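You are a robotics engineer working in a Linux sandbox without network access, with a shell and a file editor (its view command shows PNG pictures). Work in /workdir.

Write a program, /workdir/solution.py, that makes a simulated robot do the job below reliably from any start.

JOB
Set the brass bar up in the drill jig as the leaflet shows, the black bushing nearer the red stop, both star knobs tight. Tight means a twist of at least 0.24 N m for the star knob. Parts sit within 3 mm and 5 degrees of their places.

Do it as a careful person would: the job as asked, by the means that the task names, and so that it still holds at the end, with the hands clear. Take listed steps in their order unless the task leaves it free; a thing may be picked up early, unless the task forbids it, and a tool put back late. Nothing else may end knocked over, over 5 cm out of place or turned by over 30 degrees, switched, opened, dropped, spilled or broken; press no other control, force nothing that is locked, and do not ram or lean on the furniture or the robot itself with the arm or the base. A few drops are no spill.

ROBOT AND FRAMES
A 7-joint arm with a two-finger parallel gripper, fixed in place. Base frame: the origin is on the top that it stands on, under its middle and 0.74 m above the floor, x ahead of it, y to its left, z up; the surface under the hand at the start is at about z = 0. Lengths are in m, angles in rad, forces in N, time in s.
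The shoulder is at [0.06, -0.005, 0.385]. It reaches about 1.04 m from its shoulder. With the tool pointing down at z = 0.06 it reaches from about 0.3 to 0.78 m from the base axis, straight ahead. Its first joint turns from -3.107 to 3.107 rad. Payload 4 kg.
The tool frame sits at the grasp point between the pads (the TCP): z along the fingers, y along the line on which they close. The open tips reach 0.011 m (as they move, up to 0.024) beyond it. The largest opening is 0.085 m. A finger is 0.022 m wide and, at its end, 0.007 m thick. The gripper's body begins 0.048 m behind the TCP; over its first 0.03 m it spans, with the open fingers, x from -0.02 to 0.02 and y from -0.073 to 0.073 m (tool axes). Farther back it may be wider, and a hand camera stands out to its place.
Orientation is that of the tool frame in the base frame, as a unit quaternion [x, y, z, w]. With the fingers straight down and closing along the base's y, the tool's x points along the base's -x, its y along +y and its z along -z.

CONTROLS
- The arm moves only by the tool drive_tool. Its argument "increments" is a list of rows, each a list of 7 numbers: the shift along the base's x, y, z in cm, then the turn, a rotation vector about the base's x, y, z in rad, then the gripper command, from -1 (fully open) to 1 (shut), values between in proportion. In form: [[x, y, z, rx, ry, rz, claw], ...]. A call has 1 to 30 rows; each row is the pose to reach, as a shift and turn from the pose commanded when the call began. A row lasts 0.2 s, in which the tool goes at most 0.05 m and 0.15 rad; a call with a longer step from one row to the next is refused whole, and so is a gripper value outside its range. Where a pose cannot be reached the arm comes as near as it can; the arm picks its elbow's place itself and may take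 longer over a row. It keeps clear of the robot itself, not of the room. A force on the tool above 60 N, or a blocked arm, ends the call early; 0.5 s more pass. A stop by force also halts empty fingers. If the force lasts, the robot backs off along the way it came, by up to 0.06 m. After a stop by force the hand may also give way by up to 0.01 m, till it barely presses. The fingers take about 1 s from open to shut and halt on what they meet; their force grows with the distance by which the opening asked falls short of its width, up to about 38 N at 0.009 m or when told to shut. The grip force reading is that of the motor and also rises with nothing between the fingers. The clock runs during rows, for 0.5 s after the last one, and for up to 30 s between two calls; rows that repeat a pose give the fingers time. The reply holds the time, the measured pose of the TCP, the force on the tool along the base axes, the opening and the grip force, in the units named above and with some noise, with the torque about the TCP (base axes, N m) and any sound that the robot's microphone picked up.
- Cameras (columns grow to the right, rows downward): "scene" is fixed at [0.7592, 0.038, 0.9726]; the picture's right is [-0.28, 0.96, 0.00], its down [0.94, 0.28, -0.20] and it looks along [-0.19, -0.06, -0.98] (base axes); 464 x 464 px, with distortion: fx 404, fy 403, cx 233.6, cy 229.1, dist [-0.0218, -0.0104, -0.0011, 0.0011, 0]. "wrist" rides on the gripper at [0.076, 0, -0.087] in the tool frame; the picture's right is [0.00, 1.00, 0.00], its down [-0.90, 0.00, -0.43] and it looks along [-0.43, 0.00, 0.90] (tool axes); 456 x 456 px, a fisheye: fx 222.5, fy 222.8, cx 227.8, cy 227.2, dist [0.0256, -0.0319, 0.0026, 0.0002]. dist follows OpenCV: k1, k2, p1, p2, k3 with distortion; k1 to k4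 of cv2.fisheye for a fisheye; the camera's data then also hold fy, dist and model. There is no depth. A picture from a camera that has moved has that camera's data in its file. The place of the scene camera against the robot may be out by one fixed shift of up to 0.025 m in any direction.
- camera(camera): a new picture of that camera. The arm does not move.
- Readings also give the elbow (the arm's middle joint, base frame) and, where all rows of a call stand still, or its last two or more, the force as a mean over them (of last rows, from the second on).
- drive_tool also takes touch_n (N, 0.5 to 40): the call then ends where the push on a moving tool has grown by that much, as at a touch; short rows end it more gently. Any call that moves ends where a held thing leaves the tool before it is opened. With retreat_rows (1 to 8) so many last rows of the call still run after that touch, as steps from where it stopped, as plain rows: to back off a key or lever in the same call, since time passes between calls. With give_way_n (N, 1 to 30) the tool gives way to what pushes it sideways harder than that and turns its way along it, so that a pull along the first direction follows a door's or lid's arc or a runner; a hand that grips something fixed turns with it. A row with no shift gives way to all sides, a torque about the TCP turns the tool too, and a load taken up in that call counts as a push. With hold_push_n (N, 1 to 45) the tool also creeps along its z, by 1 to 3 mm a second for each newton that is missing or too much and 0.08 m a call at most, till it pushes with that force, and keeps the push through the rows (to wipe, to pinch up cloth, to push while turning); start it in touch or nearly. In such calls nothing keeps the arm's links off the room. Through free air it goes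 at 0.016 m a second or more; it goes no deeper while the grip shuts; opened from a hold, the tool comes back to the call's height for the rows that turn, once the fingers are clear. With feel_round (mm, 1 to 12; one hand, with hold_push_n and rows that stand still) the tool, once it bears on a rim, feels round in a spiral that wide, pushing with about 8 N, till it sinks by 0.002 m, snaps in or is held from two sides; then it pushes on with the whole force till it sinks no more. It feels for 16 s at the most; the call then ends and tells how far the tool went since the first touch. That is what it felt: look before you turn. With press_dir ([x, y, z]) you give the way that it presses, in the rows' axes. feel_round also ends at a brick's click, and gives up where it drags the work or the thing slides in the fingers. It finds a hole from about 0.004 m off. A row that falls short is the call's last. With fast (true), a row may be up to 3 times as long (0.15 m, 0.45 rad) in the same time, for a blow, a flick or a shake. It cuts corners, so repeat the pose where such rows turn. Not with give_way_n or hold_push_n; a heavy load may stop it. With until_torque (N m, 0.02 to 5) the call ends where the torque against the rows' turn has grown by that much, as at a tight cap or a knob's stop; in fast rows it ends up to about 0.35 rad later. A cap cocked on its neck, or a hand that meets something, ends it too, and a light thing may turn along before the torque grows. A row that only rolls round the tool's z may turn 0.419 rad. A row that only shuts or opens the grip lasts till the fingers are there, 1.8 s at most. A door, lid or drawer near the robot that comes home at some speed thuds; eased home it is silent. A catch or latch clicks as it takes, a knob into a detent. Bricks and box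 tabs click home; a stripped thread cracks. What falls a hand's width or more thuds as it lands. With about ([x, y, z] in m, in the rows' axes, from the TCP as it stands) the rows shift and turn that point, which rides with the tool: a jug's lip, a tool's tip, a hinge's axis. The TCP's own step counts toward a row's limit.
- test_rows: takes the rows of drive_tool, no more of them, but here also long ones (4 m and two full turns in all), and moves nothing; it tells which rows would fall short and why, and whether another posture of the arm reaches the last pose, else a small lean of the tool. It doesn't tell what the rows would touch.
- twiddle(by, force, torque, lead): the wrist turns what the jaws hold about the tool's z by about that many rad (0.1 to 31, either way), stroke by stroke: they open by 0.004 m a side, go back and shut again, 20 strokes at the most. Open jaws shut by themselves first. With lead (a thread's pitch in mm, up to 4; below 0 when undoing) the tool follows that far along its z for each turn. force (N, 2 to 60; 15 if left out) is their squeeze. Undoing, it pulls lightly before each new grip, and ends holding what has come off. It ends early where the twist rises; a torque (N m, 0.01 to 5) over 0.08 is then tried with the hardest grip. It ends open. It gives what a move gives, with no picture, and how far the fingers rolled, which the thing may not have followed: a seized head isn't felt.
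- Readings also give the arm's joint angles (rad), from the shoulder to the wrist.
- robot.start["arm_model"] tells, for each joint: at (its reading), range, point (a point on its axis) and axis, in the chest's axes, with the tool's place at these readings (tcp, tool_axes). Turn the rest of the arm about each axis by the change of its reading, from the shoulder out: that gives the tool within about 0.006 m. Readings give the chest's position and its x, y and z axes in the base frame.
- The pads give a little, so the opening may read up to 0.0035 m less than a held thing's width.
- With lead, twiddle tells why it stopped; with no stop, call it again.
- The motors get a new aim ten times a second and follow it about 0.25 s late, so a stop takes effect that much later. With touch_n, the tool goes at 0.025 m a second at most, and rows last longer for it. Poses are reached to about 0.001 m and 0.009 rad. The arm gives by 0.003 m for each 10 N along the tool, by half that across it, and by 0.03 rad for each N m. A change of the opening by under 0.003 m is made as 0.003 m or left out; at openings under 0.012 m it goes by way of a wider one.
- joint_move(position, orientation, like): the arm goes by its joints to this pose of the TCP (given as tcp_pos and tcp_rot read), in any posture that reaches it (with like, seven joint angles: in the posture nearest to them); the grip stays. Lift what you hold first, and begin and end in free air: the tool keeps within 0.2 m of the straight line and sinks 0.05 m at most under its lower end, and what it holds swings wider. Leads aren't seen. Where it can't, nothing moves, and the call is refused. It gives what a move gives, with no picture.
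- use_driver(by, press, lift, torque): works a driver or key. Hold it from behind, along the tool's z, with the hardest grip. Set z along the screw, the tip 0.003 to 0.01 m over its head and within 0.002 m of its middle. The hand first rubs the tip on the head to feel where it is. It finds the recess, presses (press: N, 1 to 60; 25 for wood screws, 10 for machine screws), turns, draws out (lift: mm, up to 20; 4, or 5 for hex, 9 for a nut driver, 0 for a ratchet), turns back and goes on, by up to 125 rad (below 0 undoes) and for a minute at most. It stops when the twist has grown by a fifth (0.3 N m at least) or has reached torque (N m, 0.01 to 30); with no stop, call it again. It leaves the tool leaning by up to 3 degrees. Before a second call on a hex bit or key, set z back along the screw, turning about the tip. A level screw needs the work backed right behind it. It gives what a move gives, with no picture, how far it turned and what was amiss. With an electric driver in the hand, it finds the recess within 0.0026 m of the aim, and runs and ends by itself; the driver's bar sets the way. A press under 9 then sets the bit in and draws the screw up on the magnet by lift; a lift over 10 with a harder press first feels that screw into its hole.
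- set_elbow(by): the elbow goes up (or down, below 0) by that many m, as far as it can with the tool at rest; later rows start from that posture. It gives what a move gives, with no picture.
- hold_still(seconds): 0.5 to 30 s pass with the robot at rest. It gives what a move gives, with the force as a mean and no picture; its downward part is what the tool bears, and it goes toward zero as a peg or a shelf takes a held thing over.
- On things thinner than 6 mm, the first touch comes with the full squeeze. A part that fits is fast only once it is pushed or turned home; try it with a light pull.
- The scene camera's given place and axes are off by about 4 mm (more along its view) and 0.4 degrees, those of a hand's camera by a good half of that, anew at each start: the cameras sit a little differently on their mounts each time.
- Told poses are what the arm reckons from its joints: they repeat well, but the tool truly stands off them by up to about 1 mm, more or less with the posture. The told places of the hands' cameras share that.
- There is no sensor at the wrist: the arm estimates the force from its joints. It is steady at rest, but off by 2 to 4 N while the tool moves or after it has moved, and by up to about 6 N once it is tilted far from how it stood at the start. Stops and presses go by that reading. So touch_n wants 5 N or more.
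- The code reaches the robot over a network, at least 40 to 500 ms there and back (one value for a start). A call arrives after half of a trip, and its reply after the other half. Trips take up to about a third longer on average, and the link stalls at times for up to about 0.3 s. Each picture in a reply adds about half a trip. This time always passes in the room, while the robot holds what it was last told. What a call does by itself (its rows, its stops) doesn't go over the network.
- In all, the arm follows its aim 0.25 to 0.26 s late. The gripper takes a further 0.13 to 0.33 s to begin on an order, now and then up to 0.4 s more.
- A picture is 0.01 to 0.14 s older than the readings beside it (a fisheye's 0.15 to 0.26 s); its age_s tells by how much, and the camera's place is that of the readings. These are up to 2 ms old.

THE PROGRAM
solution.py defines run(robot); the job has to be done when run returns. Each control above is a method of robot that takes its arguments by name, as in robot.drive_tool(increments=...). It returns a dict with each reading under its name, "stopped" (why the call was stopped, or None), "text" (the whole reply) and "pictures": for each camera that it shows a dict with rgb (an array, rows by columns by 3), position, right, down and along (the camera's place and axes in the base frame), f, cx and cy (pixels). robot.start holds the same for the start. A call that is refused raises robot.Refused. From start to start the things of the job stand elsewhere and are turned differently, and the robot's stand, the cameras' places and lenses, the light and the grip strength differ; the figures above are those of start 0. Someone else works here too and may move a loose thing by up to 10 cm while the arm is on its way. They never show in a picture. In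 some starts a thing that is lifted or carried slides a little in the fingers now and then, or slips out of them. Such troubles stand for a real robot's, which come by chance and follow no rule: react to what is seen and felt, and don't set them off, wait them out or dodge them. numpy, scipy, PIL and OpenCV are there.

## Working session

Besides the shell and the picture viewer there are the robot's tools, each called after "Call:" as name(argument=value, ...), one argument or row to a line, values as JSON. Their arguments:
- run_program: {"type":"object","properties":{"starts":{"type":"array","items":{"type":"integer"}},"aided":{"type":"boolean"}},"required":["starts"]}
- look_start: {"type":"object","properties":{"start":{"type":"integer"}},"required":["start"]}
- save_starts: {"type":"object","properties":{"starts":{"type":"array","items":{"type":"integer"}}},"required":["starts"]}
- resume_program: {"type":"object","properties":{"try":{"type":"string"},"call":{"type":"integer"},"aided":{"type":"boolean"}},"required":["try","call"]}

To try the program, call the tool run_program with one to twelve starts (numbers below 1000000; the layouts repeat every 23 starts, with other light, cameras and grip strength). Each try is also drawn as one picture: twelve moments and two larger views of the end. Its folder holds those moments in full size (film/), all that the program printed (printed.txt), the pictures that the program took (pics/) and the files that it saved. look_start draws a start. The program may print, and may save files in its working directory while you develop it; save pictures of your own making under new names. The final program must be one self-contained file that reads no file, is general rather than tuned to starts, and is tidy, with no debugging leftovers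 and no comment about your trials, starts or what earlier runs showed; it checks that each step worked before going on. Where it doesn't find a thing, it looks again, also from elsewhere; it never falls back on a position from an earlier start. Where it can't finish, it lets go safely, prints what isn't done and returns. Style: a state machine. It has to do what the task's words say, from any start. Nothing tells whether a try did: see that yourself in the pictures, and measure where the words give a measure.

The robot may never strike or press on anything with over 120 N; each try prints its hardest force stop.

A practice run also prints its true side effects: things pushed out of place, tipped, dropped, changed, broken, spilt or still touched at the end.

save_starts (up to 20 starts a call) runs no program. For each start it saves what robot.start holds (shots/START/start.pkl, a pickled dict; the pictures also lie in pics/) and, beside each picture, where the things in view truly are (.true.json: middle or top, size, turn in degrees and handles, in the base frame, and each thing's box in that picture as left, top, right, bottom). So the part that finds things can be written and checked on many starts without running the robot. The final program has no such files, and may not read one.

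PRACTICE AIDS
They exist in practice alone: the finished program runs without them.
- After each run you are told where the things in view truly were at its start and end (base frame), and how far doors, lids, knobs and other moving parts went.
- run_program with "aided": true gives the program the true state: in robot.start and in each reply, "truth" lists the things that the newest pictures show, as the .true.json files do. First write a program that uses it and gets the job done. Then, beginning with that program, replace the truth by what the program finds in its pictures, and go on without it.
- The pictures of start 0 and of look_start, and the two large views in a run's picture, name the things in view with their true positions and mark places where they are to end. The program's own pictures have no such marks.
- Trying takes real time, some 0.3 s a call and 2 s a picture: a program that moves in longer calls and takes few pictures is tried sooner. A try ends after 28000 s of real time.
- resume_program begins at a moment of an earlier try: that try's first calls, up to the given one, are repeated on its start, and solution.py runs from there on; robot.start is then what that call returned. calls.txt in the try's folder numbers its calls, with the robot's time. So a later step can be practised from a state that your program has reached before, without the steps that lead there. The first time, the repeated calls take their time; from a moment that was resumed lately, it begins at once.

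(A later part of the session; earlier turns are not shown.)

View /workdir/o.png

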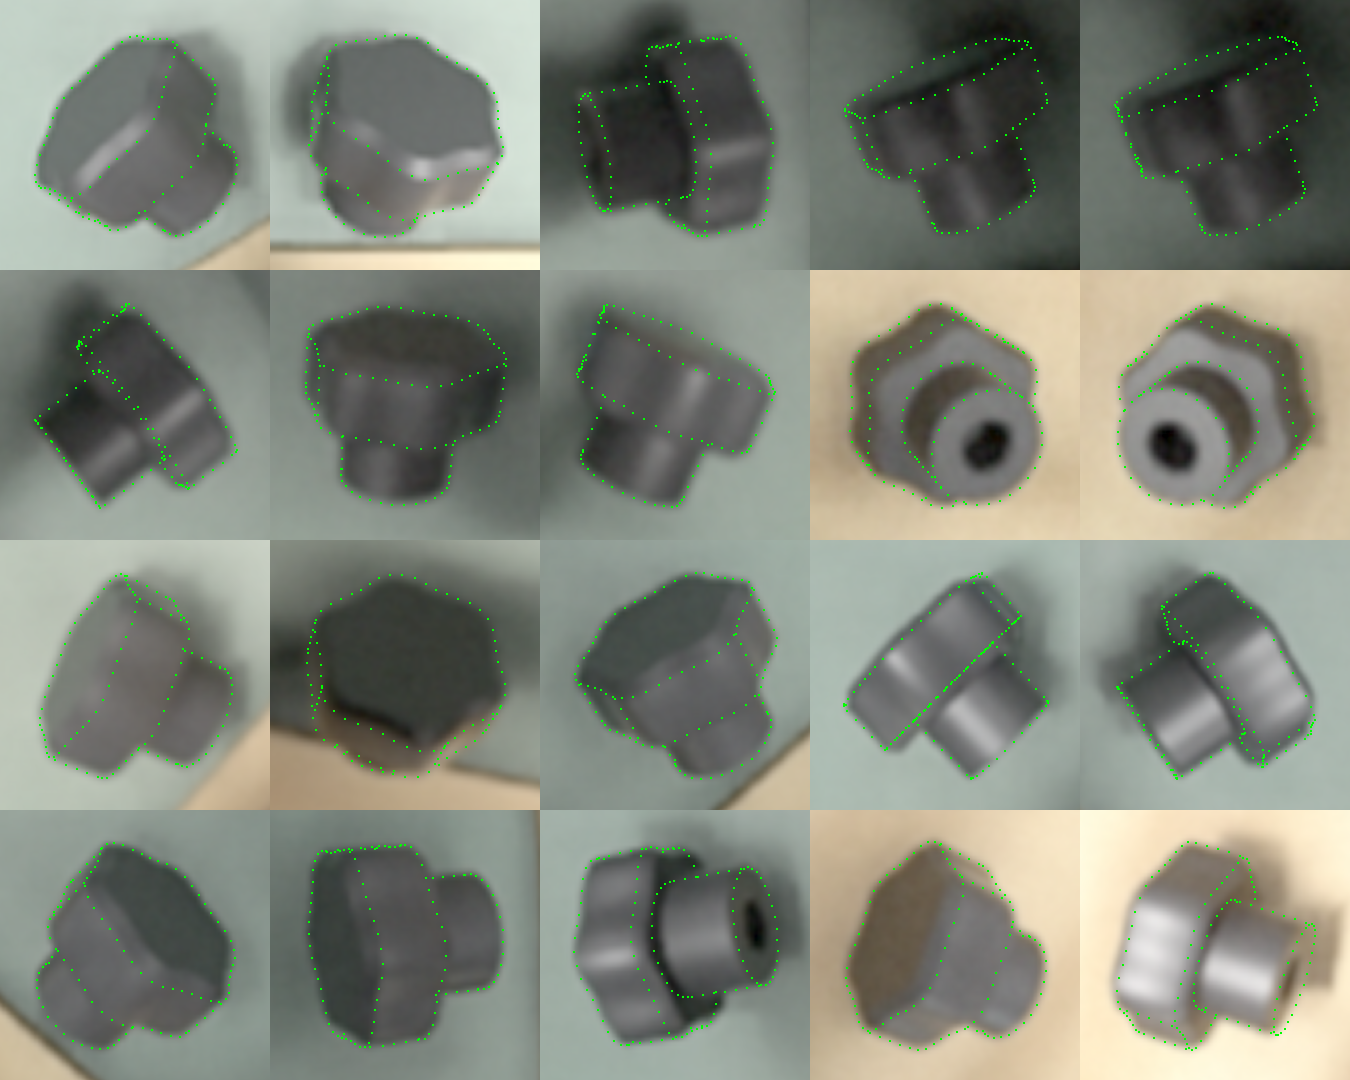

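```bash
cd /workdir && export OMP_NUM_THREADS=1 OPENBLAS_NUM_THREADS=1; cat ed1.py | head -30; grep -n "hulls\|corners\|\.skin" src/40_arm.py src/50_plan.py; cat src/50_plan.py
```

```text
import re
def sub(f,a,b,n=1):
    s=open(f).read(); assert s.count(a)>=1,(f,a); assert n!=1 or s.count(a)==1,(f,a,s.count(a)); open(f,'w').write(s.replace(a,b))
def between(f,a,b,new):
    s=open(f).read(); i=s.index(a); j=s.index(b,i); open(f,'w').write(s[:i]+new+s[j:])


# ---------------------------------------------------------------- planning views and grasps

APPROACH = 0.045        # length of the straight move down to a part
LEAST_GAP = 1 * MM
STEEPEST = 1.15         # rad that the hand may lean
PAD_HALF_WIDTH, PAD_LENGTH = 11, 24


def tool_tilt(tool):
    return np.arccos(np.clip(-tool[..., 2, 2], -1, 1))


def wrist_roll(tool):
    """The angle from the direction away from the arm's base to the camera's side of the hand."""
    x, y = (tool[..., :2, 3] - 0.3 * tool[..., :2, 2]).T
    closing_x, closing_y = tool[..., :2, 1].T
    return np.arctan2(closing_x * x + closing_y * y, closing_x * y - closing_y * x)


def vantages(target, distance, earlier, roll, firmly):
    """Tool poses that show the target from another side than the earlier eyes, the best first.
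    They keep near the given roll of the wrist, the more so the larger `firmly` is."""
    leans = [np.zeros(3)] + [tilt * axis for tilt in (0.3, 0.6) for axis in circle(6)]
    sights = unit(np.array([(0, 0.1, 1), (0.45, -0.1, 1), (-0.45, -0.1, 1), (0, -0.45, 1)]))
    options = []
    for side in circle(12):
        for lean in leans:
            tool = pose(target, turn(lean) @ hand_pose(target, -EZ, side)[:3, :3])
            camera = tool @ CAMERA_MOUNT
            effort = firmly * abs(wrist_roll(tool) - roll) + 0.4 * tool_tilt(tool)
            for back in -sights @ camera[:3, :3].T:
                cost = effort + 3 * (angle_between(back, EZ) - min(0.5, 0.1 / distance)) ** 2
                cost += sum(3 * max(0, 0.75 - angle_between(back, eye - target)) for eye in earlier)
                options += [(cost + 2 * (far - 1), tool, target + far * distance * back - camera[:3, 3])
                            for far in (1, 1.25, 1.55, 2)]
    options.sort(key=lambda option: option[0])
    return (shifted(tool, by) for _, tool, by in options)


@dataclass(eq=False)
class Grip:
    """A way to hold a part: the tool's pose in the part's frame."""
    tool: np.ndarray
    width: float
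    cost: float = 0.0


def grips(kind):
    """The ways to pinch a kind of part, leaving out those that its symmetries give."""
    found = []
    for hold in kind.holds:
        frame = flat_pose(*np.array(hold.middle) * MM, hold.yaw)
        across, along = (np.linspace(-half, half, 9) for half in hold.half_size)
        patch = np.stack(np.meshgrid(across, [0], along), axis=-1).reshape(-1, 3)
        reaches = [reach for reach in (9, 6.5, 4.5, 3.5, 2, 0.5, -1, -3) if reach <= hold.deepest]
        for pitch, aside, reach in product(range(-180, 180, 5), (0, -5, 5), reaches):
            rotation = turn(np.radians(pitch) * EY) @ np.diag([-1.0, 1.0, -1.0])
            x, _, z = (patch @ rotation).T
            share = np.mean((np.abs(x - aside) < PAD_HALF_WIDTH + 0.1)
                            & (z < reach) & (z > reach - PAD_LENGTH))
            past = reach + min(np.ptp(z) / 2, 6)        # by which the pads pass the touched line
            if share >= 0.4 and past >= 2:
                tcp = np.array([aside * MM, 0, reach * MM - fingertip(hold.width * MM)])
                cost = (hold.cost + 2 * (1 - share) ** 2 + 0.06 * abs(aside) + 0.6 * max(0, 3.5 - past)
                        + 0.02 * (hold.deepest - reach) + 0.02 * (pitch % 10))
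                found.append(Grip(frame @ pose(rotation @ tcp, rotation), hold.width * MM, cost))
    return found


@dataclass
class Landing:
    """The hand at a part that is taken or left, with the way there."""
    tool: np.ndarray
    opening: float
    hover: np.ndarray
    cost: float
    joints: np.ndarray = None       # at the hover


@dataclass
class Goal:
    """Where a part may be left, how far straight down it goes there, and the hand's most tilt."""
    place: np.ndarray
    rise: float = 0.025
    steepest: float = STEEPEST
    seat: Seat = None


@dataclass
class Plan:
    grip: Grip
    taking: Landing
    leaving: Landing
    goal: Goal
    cost: float


class GraspPlanner:
    """Chooses one grip that works both where a part lies and where it is to go."""

    def __init__(self, kinematics, solids):
        self.kinematics, self.solids = kinematics, solids
        self.rooms = {}

    def room(self, opening):
        if opening not in self.rooms:
            self.rooms[opening] = Room(self.kinematics, self.solids, opening)
        return self.rooms[opening]

    def landing(self, tool, width, rise, ways):
        """A landing at this tool pose if the hand has room there and on one of the ways."""
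        if self.room(width).gap(tool) < LEAST_GAP:
            return None
        found, pinched = [], apply(tool, [(0, 0, fingertip(width) - 0.006)])
        for spare, penalty in ((0.018, 0), (0.010, 0.15), (0.006, 0.4)):
            room = self.room(width + spare)
            if room.gap(tool) < LEAST_GAP:
                continue
            for way in ways:
                gaps = [room.gap(shifted(tool, way * up)) for up in np.linspace(0.005, rise, 4)]
                hover = shifted(tool, way * rise)
                if min(gaps) >= LEAST_GAP and self.kinematics.in_reach(hover):
                    squeeze = 0.06 * max(0, 5 - min(gaps) / MM) ** 2 + 0.03 * max(0, 20 - gaps[-1] / MM)
                    blind = self.solids.hide(pinched, apply(hover, CAMERA_MOUNT[:3, 3]))[0]
                    found.append(Landing(tool, width + spare, hover, penalty + squeeze + 0.5 * blind))
                    if squeeze == 0:
                        return min(found, key=lambda landing: landing.cost)
        return min(found, key=lambda landing: landing.cost, default=None)

    def is_reachable(self, landing):
        room = self.room(landing.opening)
        landing.joints = room.posture(landing.hover, LEAST_GAP)
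        return (landing.joints is not None
                and room.posture(landing.tool, LEAST_GAP, landing.joints) is not None)

    def options(self, place, symmetries, grip, roll, steepest):
        """The tool poses of one grip on a part at that place, and a first guess at their cost."""
        tools = place @ symmetries @ grip.tool
        tools = tools[(tool_tilt(tools) < steepest) & (np.abs(tools[:, 2, 1]) < 0.52)
                      & self.kinematics.in_reach(tools)]
        costs = 0.8 * tool_tilt(tools) ** 2 + 3 * tools[:, 2, 1] ** 2
        costs += 0.05 * np.abs(wrist_roll(tools) - roll)
        return tools[costs.argsort()], np.sort(costs)

    def best_landing(self, options, width, rise, ways):
        """The cheapest of these tool poses that the arm can reach, with its whole cost."""
        best = None
        for tool, cost in zip(*options):
            if best and cost >= best.cost - 0.05:
                break
            landing = self.landing(tool, width, rise, ways(tool))
            if landing and (not best or cost + landing.cost < best.cost) and self.is_reachable(landing):
                landing.cost += cost
                best = landing
        return best

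    def leaving(self, kind, grip, goal, roll):
        """The best landing that leaves a held part at the goal."""
        options = self.options(goal.place, kind.symmetries, grip, roll, goal.steepest)
        return self.best_landing(options, grip.width, goal.rise, lambda tool: [EZ])

    def plan(self, part, goals, grips, roll, limit):
        """The cheapest plan under the limit that brings the part to one of the goals, or None."""
        kind, ranked = part.kind, []
        for grip in grips:
            takes = self.options(part.place, kind.symmetries, grip, roll, STEEPEST)
            for goal in goals if len(takes[1]) else []:
                leaves = self.options(goal.place, kind.symmetries, grip, 0, goal.steepest)
                if len(leaves[1]):
                    ranked.append((grip.cost + takes[1][0] + leaves[1][0], grip, takes, goal))
        best, takings = None, {}
        for least, grip, takes, goal in sorted(ranked, key=lambda entry: entry[0]):
            if least >= limit:
                break
            if grip not in takings:
                takings[grip] = self.best_landing(takes, grip.width, APPROACH,
                                                  lambda tool: [-tool[:3, 2], EZ])
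            taking = takings[grip]
            leaving = taking and self.leaving(kind, grip, goal, 0)
            cost = grip.cost + taking.cost + leaving.cost if leaving else np.inf
            if cost < limit:
                best, limit = Plan(grip, taking, leaving, goal, cost), cost - 0.2
        return best


GRIPS = {kind: grips(kind) for kind in {seat.kind for seat in SEATS}}
```

```bash
cd /workdir && cat src/40_arm.py src/00_head.py
```

```text
# ---------------------------------------------------------------- the arm and the hand

FULL_OPENING = 0.085
CAMERA_MOUNT = pose((0.076, 0, -0.0866), np.array([[0, -0.9031, -0.4294],
                                                   [1, 0, 0],
                                                   [0, -0.4294, 0.9031]]))


def fingertip(opening):
    """How far the fingertips reach beyond the TCP; their links swing forward as they close."""
    return np.sqrt(0.057 ** 2 - (opening / 2 - 0.006) ** 2) - 0.0328


def slab_points(outline, half_x, spacing):
    """Points along a (y, z) outline in mm, repeated across the width in x."""
    outline = np.array(outline, float)
    rim = np.vstack([np.linspace(a, b, int(np.linalg.norm(b - a) / spacing) + 2)[:-1]
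                     for a, b in zip(outline, np.roll(outline, -1, axis=0))])
    across = np.linspace(-half_x, half_x, int(2 * half_x / spacing) + 2)
    return np.vstack([np.c_[np.full(len(rim), x), rim] for x in across])


def box_points(x0, x1, half_y, z0, z1):
    outline = [(-half_y, z0), (half_y, z0), (half_y, z1), (-half_y, z1)]
    return slab_points(outline, (x1 - x0) / 2, 16) + ((x0 + x1) / 2, 0, 0)


HAND_BODY = MM * np.vstack(
    [slab_points([(-20, -48), (20, -48), (43, -80), (43, -103), (-43, -103), (-43, -80)], 21, 15),
     box_points(-58, -33, 19, -126, -85),           # connector
     box_points(65, 90, 17, -122, -85),             # camera
     box_points(90, 103, 17, -118, -94),
     box_points(35, 85, 47, -178, -136)]            # vision module
    + [circle(12) * 39 + (0, 0, z) for z in range(-103, -260, -22)])


def finger_outlines(opening):
    """(y, z) outlines in mm and half widths of one finger's pad, backing and links."""
    y, tip = opening / 2 / MM, fingertip(opening) / MM
    knuckle = np.interp(opening, (0, 0.05, FULL_OPENING), (-68, -80, -94))
    return [([(y, tip), (y + 7, tip), (y + 7, tip - 38), (y, tip - 38)], 11),
            ([(y + 7, tip - 6), (y + 13, tip - 10), (y + 14, tip - 38), (y + 7, tip - 38)], 8),
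            ([(y + 2, tip - 38), (y + 15, tip - 37), (y + 34, tip - 45),
              (66 + y / 4, knuckle), (13, -85)], 18)]


def hand_points(opening):
    finger = np.vstack([slab_points(outline, half, 9) for outline, half in finger_outlines(opening)])
    return np.vstack([finger * MM, finger * (MM, -MM, MM), HAND_BODY])


def hand_solids(opening):
    """The fingers and the palm, slightly enlarged, as they stand in the wrist camera's way."""
    y, tip = opening / 2 / MM, fingertip(opening) / MM
    shape = Shape().box(-23, 23, -45, 45, -100, -46, edges=False)
    for side in (-1, 1):
        shape.box(-12, 12, *sorted((side * (y - 0.3), side * (y + 15))), tip - 40, tip + 1, False)
        shape.box(-21, 21, *sorted((side * (y - 0.3), side * (y + 38))), -100, tip - 36, False)
    return shape.body


def hand_pose(position, along, camera_side):
    """A tool pose from the fingers' direction and the side that the camera is to be on."""
    z = unit(along)
    y = unit(np.cross(z, camera_side))
    return pose(position, np.c_[np.cross(y, z), y, z])


class Kinematics:
    """Forward and inverse kinematics from the arm's own description."""

    LOW = np.array([-2.85, -2.0, -2.85, 0.25, -2.85, -1.9, -2.87])
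    HIGH = np.array([2.85, 2.0, 2.85, 2.46, 2.85, 1.9, 2.87])
    POSTURE_WEIGHT = np.array([0.05, 0.05, 1.0, 0.05, 0.5, 0.05, 0.02])

    def __init__(self, start):
        model = start["arm_model"]
        chest = pose(start["chest position"], np.array(start["chest axes"]).T)
        self.zero = np.array(model["at"])
        self.points = apply(chest, model["point"])
        self.axes = unit(np.array(model["axis"]) @ chest[:3, :3].T)
        self.tool = chest @ pose(model["tcp"], turn(turn_vector(np.array(model["tool_axes"]).T)))
        self.wrist = apply(inverse(self.tool), self.points[5])

    def forward(self, joints):
        """The tool's pose, and a point and the axis of each joint."""
        link, points, axes = np.eye(4), np.zeros((7, 3)), np.zeros((7, 3))
        for i, angle in enumerate(joints - self.zero):
            points[i], axes[i] = apply(link, self.points[i]), link[:3, :3] @ self.axes[i]
            rotation = turn(self.axes[i] * angle)
            link = link @ pose(self.points[i] - rotation @ self.points[i], rotation)
        return link @ self.tool, points, axes

    def in_reach(self, target):
        wrist = target[..., :3, :3] @ self.wrist + target[..., :3, 3]
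        stretch = np.linalg.norm(wrist - self.points[1], axis=-1)
        return (stretch > 0.255) & (stretch < 0.728)

    def solve(self, target, near=None):
        """Joint angles for a tool pose, elbow up or else close to the given ones; or None."""
        if not self.in_reach(target):
            return None
        if near is None:
            wrist = apply(target, self.wrist) - self.points[1]
            near = np.array([np.arctan2(wrist[1], wrist[0]), 0.7, 0, 1.6, 0, 0.8, 0])
            camera_side = self.forward(near)[0][:3, :3].T @ target[:3, 0]
            near[6] = -np.arctan2(camera_side[1], camera_side[0])
        joints = np.array(near)
        for _ in range(40):
            tool, points, axes = self.forward(joints)
            error = difference(target, tool) * (1, 1, 1, 0.3, 0.3, 0.3)
            jacobian = np.vstack([np.cross(axes, tool[:3, 3] - points).T, 0.3 * axes.T])
            beyond = np.clip(joints, self.LOW + 0.05, self.HIGH - 0.05) - joints
            weight = 1e-5 * (self.POSTURE_WEIGHT + 50.0 * (beyond != 0))
            pull = 1e-5 * (self.POSTURE_WEIGHT * (near - joints) + 50.0 * beyond)
            step = np.linalg.solve(jacobian.T @ jacobian + np.diag(weight + 1e-5),
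                                   jacobian.T @ error + pull)
            joints = joints + step * min(1.0, 0.4 / (np.abs(step).max() + 1e-9))
            if np.abs(step).max() < 0.01 and np.linalg.norm(error) < 0.001:
                inside = (joints > self.LOW).all() and (joints < self.HIGH).all()
                return joints if inside else None
        return None

    def link_points(self, joints):
        """The tool's pose, and points along the upper arm, the forearm and the wrist."""
        tool, points, _ = self.forward(joints)
        wrist = apply(tool, (0, 0, -0.25))
        return tool, np.vstack([np.linspace(points[2], points[3], 4),
                                np.linspace(points[3], points[5], 8), wrist])


class Trouble(Exception):
    """A step did not go as planned; the state machine decides what follows."""


class Arm:
    """The robot's controls, with its last readings and the pose last asked of it."""

    def __init__(self, robot):
        self.robot = robot
        self.kinematics = Kinematics(robot.start)
        self.claw = -1.0
        self.read(robot.start)

    def read(self, reply, aim=None):
        self.pose = pose(reply["tcp_pos"], Rotation.from_quat(reply["tcp_rot"]).as_matrix())
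        self.joints = np.array(reply["joint angles"])
        self.opening = reply["gripper_width"]
        self.force = np.array(reply.get("mean force", reply["wrist_force"]))
        self.stopped = reply["stopped"]
        self.reply = reply
        lost = aim is None or self.stopped or np.linalg.norm((aim - self.pose)[:3, 3]) > 0.008
        self.aim = self.pose if lost else aim

    def drive(self, steps, **options):
        rows = [[*(100 * step[:3]), *step[3:], self.claw] for step in steps]
        reply = self.robot.drive_tool(increments=np.array(rows).tolist(), **options)
        self.read(reply, nudged(self.aim, steps[-1]))

    def move(self, target, stride=0.02, **options):
        """A straight move. The stride is the length of a row."""
        step = difference(target, self.aim)
        count = max(np.linalg.norm(step[:3]) / stride, np.linalg.norm(step[3:]) / 0.1)
        count = min(int(count) + 1, 29)
        self.drive([step * min(1, (i + 1) / count) for i in range(count + 1)], **options)

    def sweep(self, path, angle, stride, **options):
        """Follows poses round an axis, given as a function of the angle. Tells how far it got."""
        angles = [*np.linspace(0, angle, int(angle / stride) + 2)[1:], angle]
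        self.drive([difference(path(by), self.aim) for by in angles], **options)
        return np.linalg.norm(difference(self.aim, path(0))[3:])

    def rest(self):
        self.read(self.robot.hold_still(seconds=0.5), self.aim)

    def set_opening(self, opening):
        self.claw = float(np.clip(1 - 2 * opening / FULL_OPENING, -1, 1))
        self.drive(np.zeros((3, 6)))

    def swing(self, joints, target=None):
        """A move by the joints, in two halves if the robot will not make it in one."""
        target = self.kinematics.forward(joints)[0] if target is None else target
        try:
            self.read(self.robot.joint_move(
                position=target[:3, 3].tolist(), like=joints.tolist(),
                orientation=Rotation.from_matrix(target[:3, :3]).as_quat().tolist()), target)
        except self.robot.Refused:
            if np.abs(joints - self.joints).max() < 0.3:
                raise
            self.swing((joints + self.joints) / 2)
            if not self.stopped:
                self.swing(joints, target)


class Room:
    """Clearances and routes for the arm among solids, for one opening and one held thing."""

    LINK_RADIUS = 0.06

    def __init__(self, kinematics, solids, opening, load=None):
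        self.kinematics = kinematics
        self.solids, self.all_solids = solids, solids + STAND
        self.points = hand_points(opening)
        if load is not None:
            self.points = np.vstack([self.points, load])

    def gap(self, tool):
        """The least distance between the hand and anything else."""
        return self.all_solids.gap(apply(tool, self.points))

    def arm_gap(self, joints):
        tool, links = self.kinematics.link_points(joints)
        return min(self.gap(tool), self.solids.gap(links) - self.LINK_RADIUS)

    def posture(self, tool, margin, near=None):
        """Joint angles that hold the tool there with this much room, or None."""
        if not self.kinematics.in_reach(tool) or self.gap(tool) < margin:
            return None
        joints = self.kinematics.solve(tool, near)
        return joints if joints is not None and self.arm_gap(joints) >= margin else None

    def free_turn(self, path, joints):
        """How far the hand can follow a path of poses, given as a function of an angle."""
        angle = 0.0
        while angle < 2.65 and (joints := self.posture(path(angle + 0.1), 0, joints)) is not None:
            angle += 0.1
        return angle

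    def is_free(self, a, b, margin):
        share, length = 0.0, np.abs(b - a) @ (0.9, 0.9, 0.6, 0.65, 0.35, 0.35, 0.12) + 1e-6
        while share < 1:
            gap = self.arm_gap(a + share * (b - a))
            if gap < margin:
                return False
            share += max(gap, 0.006) / length
        return True

    def ways_out(self, joints):
        """Postures to pass on leaving or reaching the given one: raised, or drawn back."""
        tool = self.kinematics.forward(joints)[0]
        outward = unit(tool[:3, 3] * (1, 1, 0)) * np.sign(0.5 - np.linalg.norm(tool[:2, 3]))
        yield []
        for rise in (0.03, 0.07, 0.13, 0.22):
            for way in (EZ, -tool[:3, 2], EZ + 0.6 * outward):
                raised = self.kinematics.solve(shifted(tool, rise * way), joints)
                if raised is not None:
                    yield [raised]

    def route(self, start, goal):
        """A list of postures that leads from start to goal through free air, or None."""
        ends = [min(0.02, 0.7 * self.arm_gap(joints) - 0.001) for joints in (start, goal)]
        if self.is_free(start, goal, 0.02) or (
                np.abs(goal - start).max() < 0.5 and self.is_free(start, goal, min(ends))):
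            return [goal]
        exits, entries = ([way for way in self.ways_out(joints)
                           if not way or self.is_free(joints, way[0], margin)]
                          for joints, margin in zip((start, goal), ends))
        pairs = sorted((i + j, i, j) for i in range(len(exits)) for j in range(len(entries)))
        for detour in (False, True):
            for _, i, j in pairs:
                a, b = (exits[i] or [start])[0], (entries[j] or [goal])[0]
                stops = [a, b]
                if detour:
                    stops.insert(1, np.array([(a[0] + b[0]) / 2, 0.4, 0, 1.6, 0, 1.0, (a[6] + b[6]) / 2]))
                if all(self.is_free(p, q, 0.02) for p, q in zip(stops, stops[1:])):
                    return exits[i] + stops[1:-1] + entries[j] + [goal]
        return None
"""Sets the brass bar up in the drill jig, in the order that the leaflet shows.

Things are found by laying their edges over the wrist camera's pictures. Grasps and paths are
checked against a model of the arm, the hand and what stands on the bench. Lengths are in m,
except where a shape is written down, which is in mm.
"""
```

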